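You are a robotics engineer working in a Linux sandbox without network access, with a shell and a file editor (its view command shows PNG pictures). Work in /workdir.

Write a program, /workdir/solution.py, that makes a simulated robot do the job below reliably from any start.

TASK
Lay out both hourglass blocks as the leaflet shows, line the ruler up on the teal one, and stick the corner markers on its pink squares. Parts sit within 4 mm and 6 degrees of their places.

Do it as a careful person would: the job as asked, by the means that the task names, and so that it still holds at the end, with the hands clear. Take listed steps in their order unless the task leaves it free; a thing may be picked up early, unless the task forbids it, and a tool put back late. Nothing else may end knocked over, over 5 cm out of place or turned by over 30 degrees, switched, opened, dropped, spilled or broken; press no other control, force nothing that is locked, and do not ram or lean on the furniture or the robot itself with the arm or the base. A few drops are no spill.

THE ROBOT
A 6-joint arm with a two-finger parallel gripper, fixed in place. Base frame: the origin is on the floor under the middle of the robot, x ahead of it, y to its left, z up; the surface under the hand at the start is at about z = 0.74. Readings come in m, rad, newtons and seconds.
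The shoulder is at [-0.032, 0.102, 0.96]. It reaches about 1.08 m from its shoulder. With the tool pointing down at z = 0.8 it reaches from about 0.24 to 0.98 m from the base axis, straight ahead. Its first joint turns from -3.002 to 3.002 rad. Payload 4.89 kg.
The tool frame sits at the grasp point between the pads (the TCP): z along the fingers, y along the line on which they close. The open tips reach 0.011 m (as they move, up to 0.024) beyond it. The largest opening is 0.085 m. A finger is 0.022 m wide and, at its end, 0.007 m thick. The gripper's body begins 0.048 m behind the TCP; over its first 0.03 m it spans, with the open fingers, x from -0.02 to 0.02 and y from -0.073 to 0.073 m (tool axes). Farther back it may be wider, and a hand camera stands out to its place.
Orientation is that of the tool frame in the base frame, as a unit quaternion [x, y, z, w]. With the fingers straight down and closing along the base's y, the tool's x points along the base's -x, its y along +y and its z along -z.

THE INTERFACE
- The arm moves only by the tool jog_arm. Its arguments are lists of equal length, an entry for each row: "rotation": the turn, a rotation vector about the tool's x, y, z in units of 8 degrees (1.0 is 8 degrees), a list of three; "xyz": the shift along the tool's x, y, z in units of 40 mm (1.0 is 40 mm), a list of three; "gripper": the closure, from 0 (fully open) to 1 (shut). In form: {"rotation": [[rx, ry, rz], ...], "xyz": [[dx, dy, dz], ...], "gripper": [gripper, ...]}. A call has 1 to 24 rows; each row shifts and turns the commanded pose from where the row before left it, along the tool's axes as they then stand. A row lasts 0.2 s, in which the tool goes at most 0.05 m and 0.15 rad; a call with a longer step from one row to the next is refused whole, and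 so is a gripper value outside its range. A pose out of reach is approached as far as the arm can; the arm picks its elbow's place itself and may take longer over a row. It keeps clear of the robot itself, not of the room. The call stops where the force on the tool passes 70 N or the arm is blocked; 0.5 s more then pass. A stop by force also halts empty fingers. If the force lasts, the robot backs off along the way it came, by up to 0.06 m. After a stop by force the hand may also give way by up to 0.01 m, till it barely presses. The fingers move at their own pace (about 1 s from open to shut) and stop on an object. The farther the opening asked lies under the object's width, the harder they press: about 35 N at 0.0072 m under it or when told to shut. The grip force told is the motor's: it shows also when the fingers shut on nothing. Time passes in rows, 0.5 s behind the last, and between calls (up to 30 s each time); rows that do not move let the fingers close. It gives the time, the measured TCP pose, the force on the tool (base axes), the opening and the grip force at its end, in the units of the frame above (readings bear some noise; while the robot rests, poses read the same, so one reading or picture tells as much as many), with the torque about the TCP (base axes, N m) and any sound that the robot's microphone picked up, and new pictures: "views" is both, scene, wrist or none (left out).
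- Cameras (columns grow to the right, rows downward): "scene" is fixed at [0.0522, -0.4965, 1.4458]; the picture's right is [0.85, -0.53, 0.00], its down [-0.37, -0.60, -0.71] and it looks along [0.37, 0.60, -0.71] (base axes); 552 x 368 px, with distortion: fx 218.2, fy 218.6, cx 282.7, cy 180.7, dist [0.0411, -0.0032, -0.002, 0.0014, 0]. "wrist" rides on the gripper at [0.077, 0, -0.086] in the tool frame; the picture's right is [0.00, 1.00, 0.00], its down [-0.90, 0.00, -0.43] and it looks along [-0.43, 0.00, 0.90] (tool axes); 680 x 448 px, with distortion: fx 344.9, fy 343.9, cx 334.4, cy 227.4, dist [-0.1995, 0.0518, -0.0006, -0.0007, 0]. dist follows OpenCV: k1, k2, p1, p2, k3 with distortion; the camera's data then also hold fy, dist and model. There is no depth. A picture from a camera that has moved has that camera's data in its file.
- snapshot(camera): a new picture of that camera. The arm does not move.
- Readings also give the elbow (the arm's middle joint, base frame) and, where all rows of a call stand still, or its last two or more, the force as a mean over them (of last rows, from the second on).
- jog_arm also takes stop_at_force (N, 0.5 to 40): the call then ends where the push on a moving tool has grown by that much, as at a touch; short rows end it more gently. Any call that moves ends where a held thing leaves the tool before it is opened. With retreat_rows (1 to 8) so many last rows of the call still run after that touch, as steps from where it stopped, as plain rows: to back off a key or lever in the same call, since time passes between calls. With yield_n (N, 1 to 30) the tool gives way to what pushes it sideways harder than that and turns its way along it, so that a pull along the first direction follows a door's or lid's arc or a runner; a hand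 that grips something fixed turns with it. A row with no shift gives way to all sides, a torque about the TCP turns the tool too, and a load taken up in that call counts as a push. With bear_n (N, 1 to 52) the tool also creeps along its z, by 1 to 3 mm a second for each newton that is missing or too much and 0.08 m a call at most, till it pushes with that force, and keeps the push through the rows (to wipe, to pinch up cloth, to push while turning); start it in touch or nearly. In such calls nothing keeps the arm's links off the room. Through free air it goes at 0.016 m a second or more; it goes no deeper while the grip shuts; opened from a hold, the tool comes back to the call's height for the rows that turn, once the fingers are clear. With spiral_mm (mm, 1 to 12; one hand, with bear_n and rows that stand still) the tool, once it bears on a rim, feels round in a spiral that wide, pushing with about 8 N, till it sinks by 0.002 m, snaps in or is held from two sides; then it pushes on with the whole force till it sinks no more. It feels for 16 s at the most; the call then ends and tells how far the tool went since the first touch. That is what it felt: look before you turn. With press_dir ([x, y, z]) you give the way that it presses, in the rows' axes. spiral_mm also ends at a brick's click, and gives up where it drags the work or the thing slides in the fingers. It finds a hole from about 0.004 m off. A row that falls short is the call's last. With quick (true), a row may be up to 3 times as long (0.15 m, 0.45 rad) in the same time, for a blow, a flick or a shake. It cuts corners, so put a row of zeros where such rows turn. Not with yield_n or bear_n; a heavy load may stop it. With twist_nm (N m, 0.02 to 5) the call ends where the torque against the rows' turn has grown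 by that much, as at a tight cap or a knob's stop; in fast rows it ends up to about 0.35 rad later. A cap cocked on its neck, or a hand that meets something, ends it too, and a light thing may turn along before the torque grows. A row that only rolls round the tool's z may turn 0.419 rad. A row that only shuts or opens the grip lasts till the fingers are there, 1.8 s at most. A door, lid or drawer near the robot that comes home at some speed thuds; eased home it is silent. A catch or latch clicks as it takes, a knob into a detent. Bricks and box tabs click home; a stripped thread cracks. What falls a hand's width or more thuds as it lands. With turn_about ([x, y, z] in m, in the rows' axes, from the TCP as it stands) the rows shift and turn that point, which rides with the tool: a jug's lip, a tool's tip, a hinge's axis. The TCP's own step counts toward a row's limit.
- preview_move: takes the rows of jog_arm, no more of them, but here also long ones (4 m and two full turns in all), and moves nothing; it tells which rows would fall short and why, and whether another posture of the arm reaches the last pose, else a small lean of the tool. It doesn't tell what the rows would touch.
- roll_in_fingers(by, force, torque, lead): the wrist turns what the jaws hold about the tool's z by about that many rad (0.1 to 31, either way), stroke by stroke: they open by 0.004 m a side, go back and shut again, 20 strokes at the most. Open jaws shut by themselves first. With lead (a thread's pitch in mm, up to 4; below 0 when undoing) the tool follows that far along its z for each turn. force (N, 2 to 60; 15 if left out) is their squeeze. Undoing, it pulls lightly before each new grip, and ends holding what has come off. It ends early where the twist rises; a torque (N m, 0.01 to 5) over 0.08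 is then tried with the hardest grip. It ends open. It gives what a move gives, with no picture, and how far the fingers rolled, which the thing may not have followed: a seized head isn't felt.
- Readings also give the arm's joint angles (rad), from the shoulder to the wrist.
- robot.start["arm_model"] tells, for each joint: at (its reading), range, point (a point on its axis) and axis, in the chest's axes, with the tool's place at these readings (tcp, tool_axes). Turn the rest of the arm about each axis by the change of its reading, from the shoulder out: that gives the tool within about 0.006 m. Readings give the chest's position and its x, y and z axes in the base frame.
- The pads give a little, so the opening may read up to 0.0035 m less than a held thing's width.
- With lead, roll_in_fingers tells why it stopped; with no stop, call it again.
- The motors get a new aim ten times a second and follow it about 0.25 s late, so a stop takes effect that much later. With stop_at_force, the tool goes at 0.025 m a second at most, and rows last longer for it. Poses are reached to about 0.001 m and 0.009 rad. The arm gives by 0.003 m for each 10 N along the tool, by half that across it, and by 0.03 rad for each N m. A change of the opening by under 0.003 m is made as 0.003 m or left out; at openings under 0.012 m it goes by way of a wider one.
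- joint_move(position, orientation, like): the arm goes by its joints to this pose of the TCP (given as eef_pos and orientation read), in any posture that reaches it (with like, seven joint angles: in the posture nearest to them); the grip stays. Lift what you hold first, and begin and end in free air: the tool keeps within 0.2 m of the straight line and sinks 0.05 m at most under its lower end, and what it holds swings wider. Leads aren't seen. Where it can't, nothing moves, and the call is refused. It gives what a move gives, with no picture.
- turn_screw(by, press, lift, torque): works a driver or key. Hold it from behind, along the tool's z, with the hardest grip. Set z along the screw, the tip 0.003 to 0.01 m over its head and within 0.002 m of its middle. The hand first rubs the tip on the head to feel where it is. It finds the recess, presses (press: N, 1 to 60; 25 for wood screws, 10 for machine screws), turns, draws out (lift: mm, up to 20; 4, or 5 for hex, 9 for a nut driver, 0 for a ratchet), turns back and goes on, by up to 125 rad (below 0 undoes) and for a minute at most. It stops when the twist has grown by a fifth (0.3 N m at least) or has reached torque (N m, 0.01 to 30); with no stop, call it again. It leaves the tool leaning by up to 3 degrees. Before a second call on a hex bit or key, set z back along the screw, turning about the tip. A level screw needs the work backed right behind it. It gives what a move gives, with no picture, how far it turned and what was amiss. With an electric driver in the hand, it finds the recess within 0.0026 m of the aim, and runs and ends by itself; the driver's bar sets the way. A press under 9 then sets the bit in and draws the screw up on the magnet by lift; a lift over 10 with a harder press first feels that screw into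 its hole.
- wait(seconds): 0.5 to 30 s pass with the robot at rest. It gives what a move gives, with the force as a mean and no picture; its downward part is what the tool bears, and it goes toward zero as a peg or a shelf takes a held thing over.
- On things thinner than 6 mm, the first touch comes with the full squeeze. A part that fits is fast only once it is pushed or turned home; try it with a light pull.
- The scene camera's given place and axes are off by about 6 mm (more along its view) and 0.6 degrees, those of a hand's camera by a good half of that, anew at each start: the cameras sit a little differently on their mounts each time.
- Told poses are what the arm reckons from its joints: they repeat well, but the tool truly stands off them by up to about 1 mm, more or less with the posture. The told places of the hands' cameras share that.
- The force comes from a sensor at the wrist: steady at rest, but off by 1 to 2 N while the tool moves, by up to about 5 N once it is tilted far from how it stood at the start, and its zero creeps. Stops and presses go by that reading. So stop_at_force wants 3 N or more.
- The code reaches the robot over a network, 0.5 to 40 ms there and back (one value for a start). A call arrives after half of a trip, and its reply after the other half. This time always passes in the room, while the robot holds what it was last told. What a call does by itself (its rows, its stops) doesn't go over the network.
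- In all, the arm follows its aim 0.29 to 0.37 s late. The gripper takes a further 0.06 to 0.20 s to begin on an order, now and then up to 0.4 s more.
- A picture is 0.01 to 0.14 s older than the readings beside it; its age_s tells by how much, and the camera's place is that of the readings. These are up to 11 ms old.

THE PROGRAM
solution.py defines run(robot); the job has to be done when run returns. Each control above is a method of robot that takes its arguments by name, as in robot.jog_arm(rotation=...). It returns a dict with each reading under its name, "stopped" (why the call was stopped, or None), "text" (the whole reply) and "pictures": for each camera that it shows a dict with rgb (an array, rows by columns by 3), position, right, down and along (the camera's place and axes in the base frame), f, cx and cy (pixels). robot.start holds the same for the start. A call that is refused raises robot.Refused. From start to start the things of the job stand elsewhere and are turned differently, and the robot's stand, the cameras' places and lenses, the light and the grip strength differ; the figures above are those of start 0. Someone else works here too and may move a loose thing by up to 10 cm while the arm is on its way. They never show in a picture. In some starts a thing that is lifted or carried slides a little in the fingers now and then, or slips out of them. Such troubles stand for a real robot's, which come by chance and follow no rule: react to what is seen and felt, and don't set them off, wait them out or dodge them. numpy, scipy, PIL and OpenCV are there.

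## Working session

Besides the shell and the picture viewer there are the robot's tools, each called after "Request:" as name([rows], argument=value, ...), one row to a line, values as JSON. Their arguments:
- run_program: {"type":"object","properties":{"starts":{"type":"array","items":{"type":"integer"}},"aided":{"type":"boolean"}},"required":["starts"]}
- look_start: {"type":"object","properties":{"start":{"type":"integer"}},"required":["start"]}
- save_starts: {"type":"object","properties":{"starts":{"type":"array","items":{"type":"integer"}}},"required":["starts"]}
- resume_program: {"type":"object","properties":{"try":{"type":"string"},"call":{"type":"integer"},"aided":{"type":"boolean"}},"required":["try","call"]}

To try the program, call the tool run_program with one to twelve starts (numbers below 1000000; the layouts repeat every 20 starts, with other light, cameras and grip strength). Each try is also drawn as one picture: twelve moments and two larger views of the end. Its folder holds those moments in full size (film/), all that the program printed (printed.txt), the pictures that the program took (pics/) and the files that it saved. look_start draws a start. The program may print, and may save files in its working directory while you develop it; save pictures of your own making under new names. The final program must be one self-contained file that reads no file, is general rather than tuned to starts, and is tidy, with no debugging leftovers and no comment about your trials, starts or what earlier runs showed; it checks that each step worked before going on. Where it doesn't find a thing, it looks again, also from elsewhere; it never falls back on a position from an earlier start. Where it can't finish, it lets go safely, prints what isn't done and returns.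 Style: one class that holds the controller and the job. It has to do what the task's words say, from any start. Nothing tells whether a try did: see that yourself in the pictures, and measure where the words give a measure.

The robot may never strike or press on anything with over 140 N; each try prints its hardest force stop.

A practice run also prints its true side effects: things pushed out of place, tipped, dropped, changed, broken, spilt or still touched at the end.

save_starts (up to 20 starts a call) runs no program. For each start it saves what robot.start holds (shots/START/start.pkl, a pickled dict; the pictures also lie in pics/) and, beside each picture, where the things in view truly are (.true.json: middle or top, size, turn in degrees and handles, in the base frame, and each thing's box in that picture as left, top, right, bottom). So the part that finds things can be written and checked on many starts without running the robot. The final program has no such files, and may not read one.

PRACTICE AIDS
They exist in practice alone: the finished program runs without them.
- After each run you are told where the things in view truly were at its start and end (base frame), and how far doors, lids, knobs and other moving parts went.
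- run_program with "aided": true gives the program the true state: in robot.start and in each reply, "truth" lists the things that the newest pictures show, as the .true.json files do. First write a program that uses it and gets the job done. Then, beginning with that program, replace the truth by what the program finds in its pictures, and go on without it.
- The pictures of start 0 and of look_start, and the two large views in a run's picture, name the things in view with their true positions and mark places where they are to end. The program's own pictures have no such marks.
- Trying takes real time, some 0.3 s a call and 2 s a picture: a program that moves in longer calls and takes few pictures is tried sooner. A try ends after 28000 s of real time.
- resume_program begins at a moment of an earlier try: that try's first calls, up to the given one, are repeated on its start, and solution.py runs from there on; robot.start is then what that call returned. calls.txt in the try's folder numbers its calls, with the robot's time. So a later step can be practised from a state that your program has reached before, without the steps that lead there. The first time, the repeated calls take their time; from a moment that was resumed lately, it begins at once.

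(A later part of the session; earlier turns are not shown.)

```bash
cd /workdir && cat src/c_vision.py
```

```text
    # ------------------------------------------------------------------ shapes

    @staticmethod
    def shape(lines, spacing):
        """Sample points along lines given as (from, to, kind, side).

        Kind is 0 for an edge, 1 for a bright line and -1 for a dark one. A line with a side shows
        only from that side.
        """
        rows = []
        for index, (start, end, kind, side) in enumerate(lines):
            start, end = np.array(start, float), np.array(end, float)
            length = np.linalg.norm(end - start)
            for share in np.linspace(0, 1, max(2, int(length / spacing)) + 4)[2:-2]:
                rows.append([*(start + share * (end - start)), *((end - start) / length), *side, kind, index])
        rows = np.array(rows)
        return SimpleNamespace(points=rows[:, :3], tangents=rows[:, 3:6], sides=rows[:, 6:9],
                               kinds=rows[:, 9], lines=rows[:, 10].astype(int))

    @staticmethod
    def ring(outline, z, kind=0, outside_only=False):
        """The lines round an anticlockwise outline."""
        return [((*a, z), (*b, z), kind, (b[1] - a[1], a[0] - b[0], 0) if outside_only else (0, 0, 0))
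                for a, b in zip(outline, np.roll(outline, -1, axis=0))]

    def kit_shapes(self):
        """What the cameras see of each thing. A part's first lines run round its top."""
        anywhere = (0, 0, 0)
        rim = self.ring(BOARD, 0)
        board = list(rim)
        for x, y in BLOCK_CENTRES:
            corners = at_height(square(BLOCK / 2, x, y), 0)
            board += [(corners[i], corners[j], 1, anywhere) for i, j in ((0, 1), (1, 2), (0, 2), (1, 3))]
        board += [((x * MM, -0.08, 0), (x * MM, 0.068, 0), 1, anywhere) for x in (-20.4, 132.0, 157.4)]
        board += [((-0.16, y * MM, 0), (0.16, y * MM, 0), 1, anywhere) for y in (-57.0, -82.4)]
        for fence in FENCES:
            for top, foot in zip(self.ring(rectangle(*fence), FENCE_HEIGHT, outside_only=True),
                                 self.ring(rectangle(*fence), 0, outside_only=True)):
                if np.linalg.norm(top[3]) > BLOCK / 2:
                    board += [foot, (*top[:3], -np.array(top[3]))]
        ruler = [line for x, y in PINK_SQUARES for line in self.ring(square(PINK_HALF, x, y), 0, -1)]
        for inches in range(1, 6):
            offset, end = inches * INCH - RULER_HALF, RULER_HALF if inches < 5 else INCH
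            ruler += [((offset, RULER_HALF if inches < 5 else 2 * INCH, 0), (offset, -end, 0), -1, anywhere),
                      ((-RULER_HALF if inches < 5 else -2 * INCH, -offset, 0), (end, -offset, 0), -1, anywhere)]
        ruler.append(((-RULER_HALF, RULER_HALF, 0), (0, 0, 0), -1, anywhere))

        def prism(outline, height):
            return self.ring(outline, height) + self.ring(outline, 0, outside_only=True)

        return {"rim": self.shape(rim, 6 * MM), "board": self.shape(board, 5 * MM),
                "patch": self.shape(prism(PATCH_CORNERS, THICKNESS["patch"]), 2.5 * MM),
                "marker": self.shape(prism(square(MARKER_HALF), THICKNESS["marker"]), 1.2 * MM),
                "ruler": self.shape(ruler, 3 * MM)}

    # ------------------------------------------------------------------ pictures

    def view_of(self, picture, on_hand=True):
        """A picture with its camera's data and a mask of what the hand hides."""
        axes = np.stack([picture["right"], picture["down"], picture["along"]], axis=1)
        told = twist(picture["position"], Rotation.from_matrix(axes).as_rotvec())
        rgb = np.asarray(picture["rgb"], np.float32)
        view = SimpleNamespace(
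            rgb=rgb, told=told, on_hand=on_hand, hand=self.hand(), field=self.edge_field(rgb),
            focal=np.array([picture["f"], picture.get("fy", picture["f"])]),
            centre=np.array([picture["cx"], picture["cy"]]), lens=picture.get("dist", np.zeros(5)),
            hidden=np.zeros(rgb.shape[:2], np.uint8))
        if on_hand:
            inner, tip = self.opening() / 2, tip_reach(self.opening())
            for side in (-1, 1):
                for half_x, near, far, back, front in ((0.013, -0.001, 0.010, 0.04, -0.001),
                                                       (0.015, 0.006, 0.02, 0.05, 0.012),
                                                       (0.021, -0.008, 0.035, 0.07, 0.037)):
                    outline = rectangle(-half_x, side * (inner + near), half_x, side * (inner + far))
                    self.hide(view, view.hidden, transform(view.hand, at_height(outline, back - tip, front - tip)))
            view.hidden[-16:] = 1
        return view

    def camera(self, view):
        return view.told @ self.mount if view.on_hand else view.told

    def project(self, view, points, camera=None):
        """The pixels at which points appear; far off the picture for points outside the lens's field."""
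        camera = self.camera(view) if camera is None else camera
        local = (points - camera[:3, 3]) @ camera[:3, :3]
        depth = np.maximum(local[..., 2], 1e-3)
        x, y = local[..., 0] / depth, local[..., 1] / depth
        k1, k2, p1, p2, k3 = view.lens
        r2 = np.minimum(x * x + y * y, 4.0)
        scale = 1 + r2 * (k1 + r2 * (k2 + r2 * k3))
        pixels = np.stack([x * scale + 2 * p1 * x * y + p2 * (r2 + 2 * x * x),
                           y * scale + p1 * (r2 + 2 * y * y) + 2 * p2 * x * y], axis=-1)
        return np.clip(pixels * view.focal + view.centre, -3000, 3000)

    def hide(self, view, mask, corners):
        """Marks in the mask what a convex body covers."""
        pairs = np.linspace(corners[:, None], corners[None], 5).reshape(-1, 3)
        cv2.fillConvexPoly(mask, cv2.convexHull(self.project(view, pairs).round().astype(np.int32)), 1)

    def behind(self, view, bodies):
        """The same view with what the bodies cover masked too."""
        masked = SimpleNamespace(**vars(view))
        masked.hidden = view.hidden.copy()
        for corners in bodies:
            self.hide(view, masked.hidden, corners)
        return masked

    @staticmethod
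    def sample(image, pixels, border=0):
        """An image's values at an array of pixels."""
        grid = pixels.reshape(len(pixels), -1, 2).astype(np.float32)
        values = cv2.remap(image, grid, None, cv2.INTER_LINEAR, borderValue=border)
        return values.reshape(pixels.shape[:-1] + image.shape[2:])

    def in_sight(self, view, pixels, margin=3):
        height, width = view.hidden.shape
        inside = np.all((pixels > margin) & (pixels < (width - 1 - margin, height - 1 - margin)), axis=-1)
        return inside & (self.sample(view.hidden, pixels) == 0)

    @staticmethod
    def edge_field(rgb):
        """Each pixel's edge direction, its angle doubled, at a length that saturates with contrast."""
        image = cv2.GaussianBlur(np.log(rgb + 20), (0, 0), 0.8)
        dx, dy = (cv2.Sobel(image, cv2.CV_32F, *order, scale=1 / 8) for order in ((1, 0), (0, 1)))
        xx, yy, xy = (dx * dx).sum(axis=2), (dy * dy).sum(axis=2), (dx * dy).sum(axis=2)
        field = np.dstack([yy - xx, -2 * xy]) / (xx + yy + 0.04 ** 2)[..., None]
        return cv2.GaussianBlur(field, (0, 0), 0.8)

    @staticmethod
    def doubled(directions):
        x, y = directions[:, 0], directions[:, 1]
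        return np.stack([x * x - y * y, 2 * x * y], axis=1).astype(np.float32)

    def drawn(self, view, shape, pose):
        """A shape's points in a picture: pixels, line directions and which of them can be seen."""
        points = transform(pose, shape.points)
        pixels = self.project(view, points)
        directions = self.project(view, transform(pose, shape.points + shape.tangents * MM)) - pixels
        directions /= np.linalg.norm(directions, axis=1, keepdims=True) + 1e-9
        facing = np.sum((shape.sides @ pose[:3, :3].T) * (self.camera(view)[:3, 3] - points), axis=1) >= 0
        return pixels, directions, facing & self.in_sight(view, pixels)

    def colour_at(self, view, points):
        """The typical colour at those of the points that can be seen; None if most are hidden."""
        pixels = self.project(view, points)
        seen = self.in_sight(view, pixels, 1)
        return np.median(self.sample(view.rgb, pixels[seen]), axis=0) + 3 if seen.mean() > 0.3 else None

    # ------------------------------------------------------------------ finding shapes

    def matches(self, view, shape, area, half_size, cell, yaws, count, least):
        """Level poses in the plane of `area` at which the shape's top lines lie on edges, best first."""
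        top = ~shape.sides.any(axis=1) | (shape.points[:, 2] == FENCE_HEIGHT)
        points, tangents = shape.points[top], shape.tangents[top]
        radius = int(np.linalg.norm(points[:, :2], axis=1).max() / cell) + 2
        cells = (np.array(half_size) / cell).astype(int)
        xs, ys = (np.arange(-n - radius, n + radius + 1) * cell for n in cells)
        plane = np.dstack([*np.meshgrid(xs, ys), np.full((len(ys), len(xs)), np.median(points[:, 2]))])
        pixels = self.project(view, transform(area, plane))
        pixel_size = np.linalg.norm(self.camera(view)[:3, 3] - area[:3, 3]) / view.focal[0]
        smooth = cv2.GaussianBlur(view.rgb, (0, 0), max(0.3, 0.4 * cell / pixel_size))
        seen = cv2.erode(self.in_sight(view, pixels, 1).astype(np.uint8), np.ones((5, 5), np.uint8))
        field = self.edge_field(self.sample(smooth, pixels)) * seen[..., None]
        best = np.full((2 * cells[1] + 1, 2 * cells[0] + 1), -1.0, np.float32)
        best_yaw = np.zeros_like(best)
        for yaw in yaws:
            spots = (transform(frame(yaw=yaw), points)[:, :2] / cell).round().astype(int) + radius
            stencil = np.zeros((2 * radius + 1, 2 * radius + 1, 2), np.float32)
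            np.add.at(stencil, (spots[:, 1], spots[:, 0]), self.doubled(transform(frame(yaw=yaw), tangents)))
            score = cv2.matchTemplate(field, stencil, cv2.TM_CCORR) / len(points)
            best_yaw[score > best] = yaw
            best = np.maximum(best, score)
        peaks = np.argwhere((best == cv2.dilate(best, np.ones((9, 9), np.uint8))) & (best > least))
        peaks = peaks[np.argsort(-best[tuple(peaks.T)])][:count]
        return [area @ frame(xs[col + radius], ys[row + radius], 0, best_yaw[row, col]) for row, col in peaks]

    def best_shift(self, view, shape, pose, shifts):
        """How well one of the shifts brings the shape's lines onto edges, and the pose after it."""
        pixels, directions, seen = self.drawn(view, shape, pose)
        if seen.sum() < 10:
            return 0.0, pose
        moves = self.project(view, pose[:3, 3] + shifts) - self.project(view, pose[:3, 3])
        field = self.sample(view.field, pixels[seen][None] + moves[:, None])
        scores = np.einsum("spc,pc->s", field, self.doubled(directions[seen])) / (seen.sum() + 10)
        return scores.max(), frame(*shifts[scores.argmax()]) @ pose

    def search(self, views, shape, poses, radius, spread):
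        """The best fit that starts from one of the poses, shifted level by up to `radius`.

        The first view tells the shift, and a second one how far along the line of sight the shape is.
        """
        sight = poses[0][:3, 3] - self.camera(views[0])[:3, 3]
        step = 1.5 * np.linalg.norm(sight) / views[0].focal[0]
        offsets = np.arange(-int(radius / step), int(radius / step) + 1) * step
        across = np.array(list(product(offsets, offsets, [0.0])))
        along = np.arange(-25, 26)[:, None] * MM * sight / np.linalg.norm(sight)
        scored = []
        for pose in poses:
            total = 0.0
            for view, shifts in zip(views, (across, along)):
                score, pose = self.best_shift(view, shape, pose, shifts)
                total += score
            scored.append((total, pose))
        best = sorted(scored, key=lambda entry: -entry[0])[:len(poses) // 40 + 1]
        return max((self.fit(views, shape, pose, spread, (4, 3, 2, 2)) for _, pose in best),
                   key=lambda pose: sum(self.support(view, shape, pose) for view in views))

    def trace(self, view, shape, pose, reach):
        """Looks across each line, `reach` pixels to both sides, for where the picture really has it."""
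        pixels, directions, seen = self.drawn(view, shape, pose)
        index = np.flatnonzero(seen)
        if len(index) == 0:
            return None
        pixels, directions, kinds = pixels[index], directions[index], shape.kinds[index, None]
        normals = directions[:, ::-1] * (-1, 1)
        across = np.arange(-2 * reach - 7, 2 * reach + 8) / 2
        grid = (pixels[:, None, None] + across[None, :, None, None] * normals[:, None, None]
                + np.array([-1.5, 0, 1.5])[None, None, :, None] * directions[:, None, None])
        profile = cv2.GaussianBlur(self.sample(view.rgb, grid).mean(axis=2), (7, 1), 1.2)
        grey = profile.mean(axis=2)
        edge = np.linalg.norm(profile[:, 5:-3] - profile[:, 3:-5], axis=2) / np.sqrt(3)
        ridge = (grey[:, 4:-4] - (grey[:, 8:] + grey[:, :-8]) / 2) * kinds
        response = np.where(kinds == 0, edge, ridge) / (grey.mean(axis=1, keepdims=True) + 20)
        left, middle, right = response[:, :-2], response[:, 1:-1], response[:, 2:]
        across = across[5:-5]
        appeal = np.where((middle >= left) & (middle > right) & (middle > 0), middle / (abs(middle) + 0.06), 0)
        pick = np.arange(len(index)), np.argmax(appeal * np.exp(-(across / reach) ** 2), axis=1)
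        bend = np.minimum(left[pick] - 2 * middle[pick] + right[pick], -1e-6)
        offset = across[pick[1]] + np.clip(0.25 * (left[pick] - right[pick]) / bend, -0.5, 0.5)
        strength = np.where(appeal[pick] > 0, middle[pick], 0)
        return SimpleNamespace(view=view, index=index, normals=normals, offset=offset, strength=strength,
                               pixels=pixels + offset[:, None] * normals)

    def fit(self, views, shape, guess, spread, reaches=(4, 2, 2), mount_spread=None):
        """The pose at which the shape's lines lie best on those in the views.

        `spread` tells how far the pose may differ from the guess, along and about its own axes.
        With `mount_spread` the camera's mounting is fitted as well.
        """
        spread = np.array([*spread, *(mount_spread or ())]) + 1e-9
        first_mount, values = self.mount, np.zeros(len(spread))

        def poses(values):
            change = values * spread
            mount = first_mount @ twist(change[6:9], change[9:]) if mount_spread else first_mount
            return guess @ twist(change[:3], change[3:6]), mount

        def misses(values, traces):
            pose, mount = poses(values)
            return np.concatenate([
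                np.sum((self.project(t.view, transform(pose, shape.points[t.index]), t.view.told @ mount)
                        - t.pixels) * t.normals, axis=1) for t in traces])

        for reach in reaches:
            traces = [t for t in (self.trace(view, shape, poses(values)[0], reach) for view in views) if t]
            if not traces:
                break
            strength = np.concatenate([t.strength for t in traces])
            miss = misses(values, traces)
            slopes = np.stack([misses(values + step, traces) - miss for step in np.eye(len(values)) * 0.01], 1) * 100
            change = np.zeros(len(values))
            for scale in (reach / 2, reach / 3, reach / 4, reach / 4):
                weight = strength ** 2 / (strength ** 2 + 0.03 ** 2) / (1 + ((miss + slopes @ change) / scale) ** 2)
                change = -np.linalg.solve(slopes.T * weight @ slopes + np.eye(len(values)),
                                          slopes.T * weight @ miss + values)
            values = values + change
            self.mount = poses(values)[1]
        return poses(values)[0]

    def support(self, view, shape, pose, kind=None):
        """The share of the shape's points that lie on a line in the picture.

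        For a patch or marker it is the least share among its sides, each of which has to be in sight.
        """
        traced = self.trace(view, shape, pose, 2)
        if traced is None or len(traced.index) < 20:
            return 0.0
        good = (abs(traced.offset) < 1.2) & (traced.strength > 0.02)
        if kind not in ("patch", "marker"):
            return good.mean()
        lines, shares = len(OUTLINE[kind]), []
        for line in range(lines):
            # A top edge may not stand out from the side below it, whose foot then shows instead.
            options = [good[shape.lines[traced.index] == twin] for twin in (line, line + lines)]
            shares.append(max(option.sum() / max(len(option), 5) for option in options))
        return min(shares)

    def colour_of(self, view, kind, pose):
        """The colour of a patch or marker, or "pink" for a ruler's squares; None if it is none of the kit's."""
        if kind == "ruler":
            colours = [self.colour_at(view, transform(pose, at_height(square(PINK_HALF / 2, x, y), 0)))
                       for x, y in PINK_SQUARES]
            pink = [c[0] > 1.12 * c[1] and c[2] > 0.92 * c[1] for c in colours if c is not None]
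            return "pink" if sum(pink) >= 2 else None
        inside = self.colour_at(view, self.scaled_outline(kind, pose, 0.3, 0.65))
        if inside is None:
            return None
        green, blue = np.log(inside[1] / inside[0]), np.log(inside[2] / inside[1])
        if kind == "patch" and green > 0.3 and blue < 0.2:
            return "teal"
        if kind == "patch" and blue > 0.36:
            return "navy"
        return "white" if abs(green) < 0.2 and abs(blue) < 0.27 and inside[2] > 80 else None

    @staticmethod
    def scaled_outline(kind, pose, *scales):
        """Points on a part's top outline, shrunk or grown about its middle."""
        outline = OUTLINE[kind]
        middle = outline.mean(axis=0)
        rim = np.linspace(outline, np.roll(outline, -1, axis=0), 8, endpoint=False).reshape(-1, 2) - middle
        return transform(pose, at_height(np.vstack([middle + rim * scale for scale in scales]), THICKNESS[kind]))

    def stands_out(self, view, part, pose):
        """Whether a part's top is even and unlike what is round it, which printed outlines and letters are not."""
        tones = []
        for scales in ((0.3, 0.6), (1.5 if part.kind == "patch" else 2.0,)):
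            pixels = self.project(view, self.scaled_outline(part.kind, pose, *scales))
            pixels = pixels[self.in_sight(view, pixels, 1)]
            if len(pixels) < 6:
                return False
            tones.append(np.log(self.sample(view.rgb, pixels) + 20))
        top = np.median(tones[0], axis=0)
        inside, outside = (np.linalg.norm(tone - top, axis=1) for tone in tones)
        unlike = top[2] - tones[1][:, 2] > 0.08 if part.colour == "white" else outside > 0.15
        return np.mean(unlike) > 0.6 and np.percentile(inside, 75) < 0.6 * np.median(outside)

    def is_there(self, view, part, pose):
        """Whether the picture shows the part at this pose."""
        return (self.support(view, self.shapes[part.kind], pose, part.kind) > 0.5
                and self.colour_of(view, part.kind, pose) == part.colour
                and (part.kind == "ruler" or self.stands_out(view, part, pose)))

    @staticmethod
    def variants(kind, pose, tilts=()):
        """A part's pose, turned about its middle by small steps and tilted every way by each of the tilts."""
        grain, count = {"patch": (3, 5), "marker": (7.5, 6), "ruler": (1.5, 8)}[kind]
        leans = [(0, 0, 0)] + [(tilt * np.cos(way), tilt * np.sin(way), 0)
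                               for tilt in np.array(tilts) * DEG for way in np.arange(0, 360, 30) * DEG]
        middle = UP * THICKNESS[kind] / 2
        return [pose @ twist(middle, lean) @ frame(*-middle, turn * grain * DEG)
                for turn in range(-count, count + 1) for lean in leans]

    def locate(self, views, part):
        """A part's pose from two views, looked for lying level and then leaning; None if it isn't there."""
        shape, found = self.shapes[part.kind], []
        for tilts in ((), {"patch": (8, 16, 24), "marker": (12, 24, 36, 48), "ruler": (6,)}[part.kind]):
            pose = self.search(views, shape, self.variants(part.kind, levelled(part.pose), tilts), 15 * MM, ANY_WAY)
            if all(self.is_there(view, part, pose) for view in views):
                found.append((np.mean([self.support(view, shape, pose) for view in views]), pose))
                if found[-1][0] > 0.85:
                    break
        return max(found, key=lambda entry: entry[0])[1] if found else None

    def parts_in(self, view, kind, area, half_size):
        """The parts of a kind that lie in a level area, the clearest first."""
        shape, found = self.shapes[kind], []
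        cell, yaws, least = {"patch": (2 * MM, np.arange(0, 360, 5), 0.3),
                             "marker": (1.5 * MM, np.arange(0, 90, 10), 0.25),
                             "ruler": (2 * MM, np.arange(0, 360, 2), 0.1)}[kind]
        for guess in self.matches(view, shape, area, half_size, cell, yaws * DEG, 40, least):
            if self.colour_of(view, kind, guess) is None or any(distance(guess, p.pose) < 15 * MM for p in found):
                continue
            pose = self.fit([view], shape, guess, (0.005, 0.005, 0.004, 0.1, 0.1, 0.1), (6, 4, 2, 2))
            part = SimpleNamespace(kind=kind, colour=self.colour_of(view, kind, pose), pose=pose, step=None,
                                   support=self.support(view, shape, pose, kind))
            if part.colour and self.is_there(view, part, pose):
                found.append(part)
        return sorted(found, key=lambda part: -part.support)[:1 if kind == "ruler" else None]
```

```bash
cd /workdir && cat src/d_world.py
```

```text
    # ------------------------------------------------------------------ the board

    def board_guesses(self):
        """Where the scene camera sees something dark of the board's size, with its front toward the robot."""
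        view = self.view_of(self.robot.start["pictures"]["scene"], on_hand=False)
        area = frame(0.55, 0.0, DESK_HEIGHT + MAT_THICKNESS + BOARD_THICKNESS)
        rim = np.linspace(BOARD, np.roll(BOARD, -1, axis=0), 8).reshape(-1, 2)
        guesses = []
        for pose in self.matches(view, self.shapes["rim"], area, (0.4, 0.7), 5 * MM,
                                 np.arange(0, 180, 3) * DEG, 12, 0.25):
            inside, outside = (self.colour_at(view, transform(pose, at_height(rim * scale, 0))) for scale in (0.7, 1.3))
            if inside is not None and outside is not None and inside[0] < 0.7 * outside[0]:
                facing_away = pose[:2, 1] @ (pose[:2, 3] - self.base_axis) < 0
                guesses.append(pose @ frame(yaw=np.pi * facing_away))
        return guesses[:3]

    def board_in(self, view, area, half_size, yaws, height_spread=0.0):
        """The board's pose in a picture, or None."""
        shape, best, best_support = self.shapes["board"], None, 0.55
        for guess in self.matches(view, shape, area, half_size, 3 * MM, yaws, 4, 0.08):
            pose = self.fit([view], shape, guess, (0.01, 0.01, height_spread, 0, 0, 0.05), (8, 6, 4, 2, 2))
            support = self.support(view, shape, pose)
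            if support > best_support and self.drawn(view, shape, pose)[2].sum() > 100:
                best, best_support = pose, support
        return best

    def find_board(self):
        """Looks where the scene camera points to, and failing that round the front of the robot."""
        height = DESK_HEIGHT + MAT_THICKNESS + BOARD_THICKNESS
        sweep = [frame(*self.base_axis, height, bearing) @ frame(x=reach, yaw=-np.pi / 2)
                 for reach in (0.55, 0.7) for bearing in np.array([0, 30, 60, -30]) * DEG]
        for guess in self.board_guesses() + sweep:
            pose = self.looking_at(guess[:3, 3], yaw_of(guess) + np.pi / 2, 0.46)
            if abs(self.wrist_turn(pose)) < WRIST_LIMIT and self.reachable(pose):
                self.travel(pose, pose[2, 3])
                view = self.look()
                self.board = self.board_in(view, guess, (0.25, 0.2), np.arange(0, 360, 2) * DEG, 0.01)
                if self.board is not None:
                    return view
        return None

    def calibrate(self, first_view):
        """Learns how the hand's camera really sits from views of the board; tells whether they agree."""
        views, shape = [first_view], self.shapes["board"]
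        for yaw, pitch, roll, gap in ((0, -15, 0, 0.26), (0, 10, 20, 0.24), (80, 10, 0, 0.24),
                                      (-80, 10, 0, 0.24), (0, 10, -20, 0.24)):
            pose = self.looking_at(self.board[:3, 3], yaw_of(self.board) + (90 + yaw) * DEG, gap,
                                   pitch * DEG, roll * DEG)
            if self.clear_of_leaflet(pose) and self.move(pose):
                views.append(self.look())
        self.mount = np.eye(4)
        pose = self.fit(views, shape, self.board, (0.01, 0.01, 0.01, 0.002, 0.002, 0.05), (14, 10, 6, 4, 2, 2),
                        mount_spread=(0.004, 0.004, 0.006, 0.01, 0.01, 0.01))
        self.board = levelled(pose)
        if len(views) > 3 and min(self.support(view, shape, pose) for view in views) > 0.65:
            return True
        self.mount = np.eye(4)
        return False

    def track_board(self, view):
        """Updates the board's pose, and that of what is laid on it, from a picture; tells whether it shows there."""
        shape = self.shapes["board"]
        held = [self.cover(self.held.kind, view.hand @ self.held.in_hand)] if self.held else []
        uncovered = self.behind(view, held + [self.cover(part.kind, part.pose) for part in self.parts])
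        pose = self.fit([uncovered], shape, self.board, FLAT, (6, 4, 2, 2))
        if self.support(uncovered, shape, pose) < 0.6 or self.drawn(uncovered, shape, pose)[2].sum() < 60:
            pose = self.board_in(self.behind(view, held), self.board, (0.13, 0.13), np.arange(-45, 46, 1.5) * DEG)
            if pose is None:
                return False
        for part in self.parts:
            if part.step:
                part.pose = pose @ between(self.board, part.pose)
        self.board = pose
        return True

    def find_board_again(self):
        """Looks for the board from higher up, after it has gone from the close view."""
        for across, along in ((0, -0.03), (0, -0.15), (-0.15, -0.05), (0.15, -0.05)):
            place = transform(self.board, (across, along, 0))
            if self.track_board(self.look_at(place, yaw_of(self.mat) + np.pi / 2, 0.38)):
                return True
        return False

    # ------------------------------------------------------------------ the parts

    @staticmethod
    def body(kind, pose, margin=0.0):
        """The corners of a part, grown sideways by a margin."""
        outline = (OUTLINE[kind][:, None] + square(margin)).reshape(-1, 2)
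        return transform(pose, at_height(outline, 0, THICKNESS[kind]))

    def cover(self, kind, pose):
        """The corners of what can't be seen through in a part, with a margin; of the ruler, that is its knob."""
        if kind == "ruler":
            return transform(pose, at_height(square(13 * MM, *KNOB), 0, KNOB_TOP))
        return self.body(kind, pose, 2.5 * MM)

    def obstacles(self, but=None):
        """The corners of everything on the desk that a finger could land on, the mat first."""
        fixed = [transform(self.mat, at_height(rectangle(*MAT), 0)), transform(self.board, at_height(BOARD, 0))]
        fixed += [transform(self.board, at_height(rectangle(*fence), FENCE_HEIGHT)) for fence in FENCES]
        others = [part for part in self.parts if part is not but]
        return (fixed + [self.body(part.kind, part.pose) for part in others]
                + [self.cover(part.kind, part.pose) for part in others if part.kind == "ruler"])

    def headroom(self, face, but=None):
        """The least height of a flat face above the desk and above all that lies under it."""
        slope = np.linalg.lstsq(face[:, :2] - face[0, :2], face[:, 2] - face[0, 2], rcond=None)[0]
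        heights = [face[0, 2] + (shared(face, other) - face[0, :2]) @ slope - other[:, 2].max()
                   for other in self.obstacles(but)]
        return np.concatenate([face[:, 2] - (self.mat[2, 3] - MAT_THICKNESS), *heights]).min()

    def settled(self, kind, pose):
        """The pose made exactly level if it is nearly so at the height of a surface that parts lie on."""
        surfaces = self.board[2, 3] + np.array([-BOARD_THICKNESS - MAT_THICKNESS, -BOARD_THICKNESS, 0,
                                                THICKNESS["patch"], THICKNESS["patch"] + THICKNESS["ruler"]])
        nearest = surfaces[np.argmin(abs(surfaces - pose[2, 3]))]
        if tilt_of(pose) < {"patch": 3, "marker": 9, "ruler": 1.5}[kind] * DEG and abs(nearest - pose[2, 3]) < 2 * MM:
            top = transform(pose, UP * THICKNESS[kind] * (kind != "ruler"))
            return frame(top[0], top[1], nearest, yaw_of(pose))
        return pose

    def twin_of(self, view, seen):
        """The known part, if any, that a sighting shows again."""
        def apart(part):
            tops = np.array([transform(p.pose, UP * THICKNESS[p.kind]) for p in (part, seen)])
            scale = np.linalg.norm(tops[1] - self.camera(view)[:3, 3]) / view.focal[0]
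            return np.linalg.norm(np.subtract(*self.project(view, tops))) * scale

        return next((part for part in self.parts if (part.kind, part.colour) == (seen.kind, seen.colour)
                     and (part.kind == "ruler" or apart(part) < 15 * MM)), None)

    def is_on_print(self, seen):
        """Whether a sighting lies on the board or the ruler, whose lines can look like a part."""
        grounds = [self.body("ruler", part.pose) for part in self.parts if part.kind == "ruler"]
        return any(overlap(self.body(seen.kind, seen.pose), ground)
                   for ground in [transform(self.board, at_height(BOARD, 0)), *grounds])

    def forget(self, part):
        self.parts = [other for other in self.parts if other is not part]

    def scan(self, place, gap):
        """Looks at a place on the desk and notes the parts round it, on the mat or on top of the blocks."""
        area = frame(*place[:2], self.mat[2, 3], yaw_of(self.mat))
        target = area[:3, 3], yaw_of(area) + np.pi / 2, gap
        views, areas = [self.look_at(*target)], [(area, (0.58 * gap, 0.5 * gap))]
        if any(part.step for part in self.parts) and distance(area, self.board) < 0.3:
            areas.insert(0, (self.board @ frame(z=THICKNESS["patch"]), BOARD[2]))
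        for kind, (area, half_size) in product(("ruler", "patch", "marker"), areas):
            for seen in self.parts_in(views[0], kind, area, half_size):
                twin, (x, y) = self.twin_of(views[0], seen), between(self.mat, seen.pose)[:2, 3]
                if twin and twin.step is None and seen.support > twin.support - 0.05:
                    twin.pose, twin.support = seen.pose, seen.support
                if twin or abs(x) < LEAFLET_HALF and y > 0.15:
                    continue
                if kind != "ruler" and self.is_on_print(seen):
                    if len(views) == 1:
                        views.append(self.look_at(*target, rolls=(15 * DEG, -15 * DEG)))
                    seen.pose = self.locate(views, seen)
                if seen.pose is not None and not self.twin_of(views[0], seen):
                    self.parts.append(seen)

    def survey(self, wanted=None):
        """Looks the desk over for loose parts; then again from nearer, till the wanted step has a promising one."""
        self.parts = [part for part in self.parts if part.step]
        for across in (0.0, 0.3, -0.32):
            self.scan(transform(self.mat, (across, -0.07, 0)), 0.47)
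        further = [(0.0, 0.0), (-0.25, 0.03), (-0.25, -0.16), (-0.48, -0.14), (-0.48, 0.08), (0.0, -0.17),
                   (0.25, -0.16), (0.42, -0.14), (0.42, 0.08), (0.25, 0.03)]
        for place in further:
            if wanted is None or any(self.failures_at(part) == 0 for part in self.spares(wanted)):
                return
            self.scan(transform(self.mat, (*place, 0)), 0.3)

    def spares(self, step):
        return [p for p in self.parts if p.step is None and (p.kind, p.colour) == (step.kind, step.colour)]

    def failures_at(self, part):
        """How often picking has failed where a part lies."""
        return sum(kind == part.kind and distance(pose, part.pose) < 20 * MM for kind, pose in self.failures)

    def free_spot(self, part):
        """The nearest level place on the mat that has room for a part and for the fingers round it."""
        cell = 5 * MM
        xs, ys = np.arange(MAT[0], MAT[2], cell), np.arange(MAT[1], MAT[3], cell)
        free = np.zeros((len(ys), len(xs)), np.uint8)
        free[1:-1, 1:-1] = 1
        for corners in self.obstacles(but=part)[1:]:
            cells = (transform(np.linalg.inv(self.mat), corners)[:, :2] - MAT[:2]) / cell
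            cv2.fillConvexPoly(free, cv2.convexHull(cells.round().astype(np.int32)), 0)
        places = transform(self.mat, np.dstack([*np.meshgrid(xs, ys), np.zeros(free.shape)]))
        reach = np.linalg.norm(places[..., :2] - self.base_axis, axis=2)
        room = cv2.distanceTransform(free, cv2.DIST_L2, 5) * cell * ((reach > 0.34) & (reach < 0.88))
        needed = {"patch": 0.065, "marker": 0.04, "ruler": 0.11}[part.kind]
        merit = np.minimum(room, needed) - 0.01 * np.linalg.norm(places - part.pose[:3, 3], axis=2)
        return places[np.unravel_index(np.argmax(merit), merit.shape)]
```

```bash
cd /workdir && cat src/e_hand.py
```

```text
    # ------------------------------------------------------------------ picking

    def finger_room(self, hand, width, gap, but=None):
        """How far the fingertips stay above everything, both at a grip and opened by `gap` a side."""
        tips = [at_height(rectangle(-FINGER_HALF_WIDTH, side * opening / 2, FINGER_HALF_WIDTH,
                                    side * (opening / 2 + FINGER_THICKNESS)), -tip_reach(opening))
                for opening in (width, width + 2 * gap) for side in (-1, 1)]
        return min(self.headroom(transform(hand, tip), but) for tip in tips)

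    def grip_on(self, part, choice):
        """The hand's pose for gripping a part as low as the fingertips can go; None if that is too high."""
        width = GRIP_WIDTH[part.kind]
        spot = (*KNOB, 12 * MM) if part.kind == "ruler" else (0, 0, 1.5 * MM)
        grip = part.pose @ frame(*spot, choice.turn) @ twist(turn=(0, choice.lean, 0)) @ twist(UP * tip_reach(width))
        rise = max(0.0, 1.2 * MM - self.finger_room(grip, width, choice.gap, part)) / grip[2, 2]
        return grip @ twist(UP * rise) if rise < (3.2 + 5 * abs(choice.lean)) * MM else None

    def release_pose(self, kind, goal, in_hand):
        """The hand's pose that puts a held part at a goal; a marker goes whichever way round suits the wrist."""
        turns = np.arange(4 if kind == "marker" else 1) * np.pi / 2
        return min((goal @ frame(yaw=turn) @ np.linalg.inv(in_hand) for turn in turns),
                   key=lambda pose: abs(self.wrist_turn(pose)))

    def suits_arm(self, hand):
        return abs(self.wrist_turn(hand)) < WRIST_LIMIT and self.clear_of_leaflet(hand)

    def grip_choices(self, part, goal):
        """The ways to grip a part for which the fingers and the wrist have room, the best first.

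        The hand may lean about the closing line, to stand upright on a leaning part or to reach a far ruler.
        """
        choices = []
        for turn in np.linspace(0, 2 * np.pi, {"patch": 2, "marker": 4, "ruler": 8}[part.kind], endpoint=False):
            slope = (part.pose @ frame(yaw=turn))[2]
            other_lean = -15 * DEG if part.kind == "ruler" else np.arctan2(slope[0], slope[2])
            for lean in (0.0, other_lean) if abs(other_lean) > 4 * DEG else (0.0,):
                for gap in np.array([8, 5, 3]) * MM:
                    choice = SimpleNamespace(turn=turn, lean=lean, gap=gap)
                    grip = self.grip_on(part, choice)
                    if grip is not None and self.suits_arm(grip):
                        release = self.release_pose(part.kind, goal, between(grip, part.pose))
                        choice.cost = ((self.wrist_turn(grip) ** 2 + self.wrist_turn(release) ** 2) / 5
                                       + 20 * (not self.suits_arm(release)) + (8 * MM - gap) / (3 * MM)
                                       + 10 * abs(lean) + 12 * abs(grip[2, 1]))
                        choices.append(choice)
                        break
        return sorted(choices, key=lambda choice: choice.cost)

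    def first_in_reach(self, part, choices):
        for choice in choices:
            grip = self.grip_on(part, choice)
            if self.reachable(grip @ frame(z=24 * MM), grip):
                return choice
        return None

    def sight(self, part):
        """Looks at a part from two sides and updates its pose; the pictures, or None if it isn't there."""
        place = transform(part.pose, (*KNOB, 0) if part.kind == "ruler" else (0, 0, 0))
        gap = {"patch": 0.2, "marker": 0.17, "ruler": 0.24}[part.kind]
        side = 20 * DEG * (-1) ** self.failures_at(part)
        views = [self.look_at(place, self.arm_heading(place), gap, rolls) for rolls in ((0.0,), (side, -side))]
        pose = self.locate(views, part)
        if pose is None:
            self.failures.append((part.kind, part.pose))
            self.forget(part)
            self.unsearched.append(place)
            return None
        part.pose = self.settled(part.kind, pose)
        return views

    def pick(self, part, goal, views):
        """Picks up a part just sighted, in a way that suits its goal; tells whether it is in the hand."""
        kind, width = part.kind, GRIP_WIDTH[part.kind]
        choices = self.grip_choices(part, goal)
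        first = self.failures_at(part) // 2 % max(1, len(choices))
        self.failures.append((kind, part.pose))
        choice = self.first_in_reach(part, choices[first:] + choices[:first])
        if choice is None:
            self.make_room(part)
            return False
        self.asked_opening = width + 2 * choice.gap
        self.travel(self.grip_on(part, choice) @ frame(z=24 * MM), self.travel_height())
        views = [*views, self.look()]
        pose = self.fit(views, self.shapes[kind], part.pose, ANY_WAY)
        if self.support(views[-1], self.shapes[kind], pose) < 0.45:
            return False
        part.pose = self.settled(kind, pose)
        grip = self.grip_on(part, choice)
        if grip is None:
            return False
        self.move_exactly(grip @ frame(z=(KNOB_TOP - 8 * MM) if kind == "ruler" else 10 * MM), 0.01)
        self.move(grip, 3 * MM, stop_at_force=5)
        if between(grip, self.hand())[2, 3] < 2.5 * MM:
            self.set_opening(width - 5 * MM)
            if abs(self.opening() - width) < 3 * MM:
                self.failures.pop()
                self.forget(part)
                self.held, part.step, part.in_hand = part, None, between(self.hand(), part.pose)
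                self.move(frame(z=0.025) @ self.aim, 0.01)
                return self.still_held()
            self.set_opening(width + 2 * choice.gap)
        self.move(self.aim @ frame(z=0.03), 0.015)
        return False

    def still_held(self):
        """Whether the fingers still press on the part; if not, the place under them has to be searched."""
        if self.held and self.opening() < self.asked_opening + 1.5 * MM:
            self.held = None
            self.unsearched.append(self.hand()[:3, 3])
        return self.held is not None

    def see_held(self, view):
        """Updates how the part sits in the fingers; tells whether the picture shows it there."""
        part, shape = self.held, self.shapes[self.held.kind]

        def support(pose):
            return self.support(view, shape, pose, "patch" if part.kind == "patch" else None)

        spread = (0.004, 0.002, 0.002, 0.02, 0.08, 0.05 if part.kind == "ruler" else 0.02)
        if part.kind == "marker":
            spread = (0.0003, 0, 0.0008, 0, 0.01, 0)
            part.in_hand = part.in_hand @ frame(yaw=wrap(yaw_of(part.in_hand), np.pi / 2) - yaw_of(part.in_hand))
        pose = self.fit([view], shape, view.hand @ part.in_hand, spread, (6, 4, 2, 2))
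        if support(pose) < 0.75 and part.kind != "marker":
            grip = twist(-UP * tip_reach(GRIP_WIDTH[part.kind]))
            slid = [view.hand @ grip @ twist(UP * drop, (0, pitch, 0)) @ frame(yaw=yaw) @ between(grip, part.in_hand)
                    for drop in (0, -3 * MM) for pitch in np.arange(-24, 25, 4) * DEG
                    for yaw in (np.arange(-15, 16, 1.5) * DEG if part.kind == "ruler" else (0,))]
            pose = max(pose, self.search([view], shape, slid, 12 * MM, spread), key=support)
        if support(pose) < 0.4:
            return False
        # A part can only have slid downward; a rise is an error along the line of sight.
        seen = between(view.hand, pose)
        sight = seen[:3, 3] - CAMERA_PLACE
        part.in_hand = twist(sight * min(0.0, part.in_hand[2, 3] - seen[2, 3]) / sight[2]) @ seen
        return True

    # ------------------------------------------------------------------ putting down

    def hover(self, goal):
        """Carries the held part to a little above a goal; tells whether it got there."""
        pose = frame(z=0.024) @ self.release_pose(self.held.kind, goal, self.held.in_hand)
        arrived = self.travel(pose, self.travel_height())
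        return self.still_held() and arrived

    def lower(self, goal):
        """Lowers the held part onto a goal; tells whether it got there with nothing in its way."""
        release = self.release_pose(self.held.kind, goal, self.held.in_hand)
        if self.move_exactly(frame(z=11 * MM) @ release, 0.01):
            press = 1.5 * MM if self.held.kind == "marker" else 2.5 * MM
            self.move(frame(z=-press) @ release, 2 * MM, stop_at_force=3)
        return self.still_held() and self.hand()[2, 3] < release[2, 3] + 3 * MM

    def let_go(self, height):
        """Opens the fingers from a part that rests at a height, and draws the hand back."""
        part, self.held = self.held, None
        landed = self.hand() @ part.in_hand
        part.pose = frame(landed[0, 3], landed[1, 3], height, yaw_of(landed))
        self.parts.append(part)
        self.set_opening(GRIP_WIDTH[part.kind] + 5 * MM)
        self.move(frame(z=0.03) @ self.aim, 0.01)

    def set_aside(self, goal_yaw):
        """Puts the held part on a free spot of the mat, turned toward a yaw as far as the wrist allows."""
        part = self.held
        if tilt_of(part.in_hand) > MOST_LEAN:
            lowest = self.body(part.kind, part.in_hand)[:, 2].min()
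            part.in_hand = frame(*part.in_hand[:2, 3], lowest, yaw_of(part.in_hand))
        part.pose = self.hand() @ part.in_hand
        spot = self.free_spot(part)
        goals = [frame(*spot, goal_yaw + turn * DEG) for turn in (0, 30, -30, 60, -60, 90, -90, 135, -135, 180)]
        goal = next((g for g in goals if self.suits_arm(self.release_pose(part.kind, g, part.in_hand))), goals[0])
        self.hover(goal)
        if self.held:
            self.lower(goal)
        if self.held:
            self.let_go(goal[2, 3])

    def slide(self, part, shift):
        """Slides a part by a level shift, the shut fingers pressing lightly on it; tells whether it was felt."""
        tops = self.scaled_outline(part.kind, part.pose, 0.6)
        if part.kind == "ruler":
            tops = transform(part.pose, [(*KNOB, KNOB_TOP)])
        top = tops[tops[:, 2].argmax()] if tilt_of(part.pose) > 3 * DEG else tops.mean(axis=0)
        highest = max(top[2], self.body(part.kind, part.pose)[:, 2].max()) + tip_reach(0)
        self.asked_opening = 0.0
        self.travel(frame(*top[:2], highest + 0.012, self.arm_heading(top)), self.travel_height())
        self.move(frame(*top[:2], top[2] + tip_reach(0) - 3 * MM, self.arm_heading(top)), 2 * MM, stop_at_force=3)
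        felt = bool(self.state["stopped"]) and self.hand()[2, 3] < highest + 3 * MM
        if felt:
            start = self.hand()
            for rests in (3, 1, 1):
                left = shift - (self.hand()[:2, 3] - start[:2, 3])
                if np.linalg.norm(left) < 0.5 * MM:
                    break
                goal = frame(*left) @ self.aim
                self.follow([self.aim] * rests + self.route(self.aim, goal, 2 * MM), bear_n=4)
                self.aim[2, 3] = self.hand()[2, 3]
            part.pose = frame(*(self.hand()[:2, 3] - start[:2, 3])) @ part.pose
        self.move(frame(z=0.02) @ self.aim, 0.01)
        return felt

    def make_room(self, part):
        """Slides a part that can't be gripped where it lies to the nearest place where it can."""
        start, leaning = part.pose, tilt_of(part.pose) > 3 * DEG
        underside = at_height(OUTLINE[part.kind], 0)
        raised = frame(*start[:2, 3], transform(start, underside)[:, 2].max(), yaw_of(start))
        for reach, way in product((0.014, 0.026, 0.04, 0.06), yaw_of(self.board) + np.arange(0, 360, 22.5) * DEG):
            shift = reach * np.array([np.cos(way), np.sin(way)])
            part.pose = frame(*(start[:2, 3] + shift), self.mat[2, 3] if leaning else start[2, 3], yaw_of(start))
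            core = transform(np.linalg.inv(self.mat), self.scaled_outline(part.kind, part.pose, 0.7))[:, :2]
            stages = [frame(*shift * share) @ raised for share in (0.3, 0.6)] + [part.pose]
            if (np.all((core > MAT[:2]) & (core < MAT[2:]))
                    and all(self.headroom(transform(stage, underside), part) > -1.5 * MM for stage in stages)
                    and self.first_in_reach(part, self.grip_choices(part, part.pose)[:1])):
                end, part.pose = part.pose, start
                if self.slide(part, shift):
                    part.pose = end
                return
        part.pose = start
```

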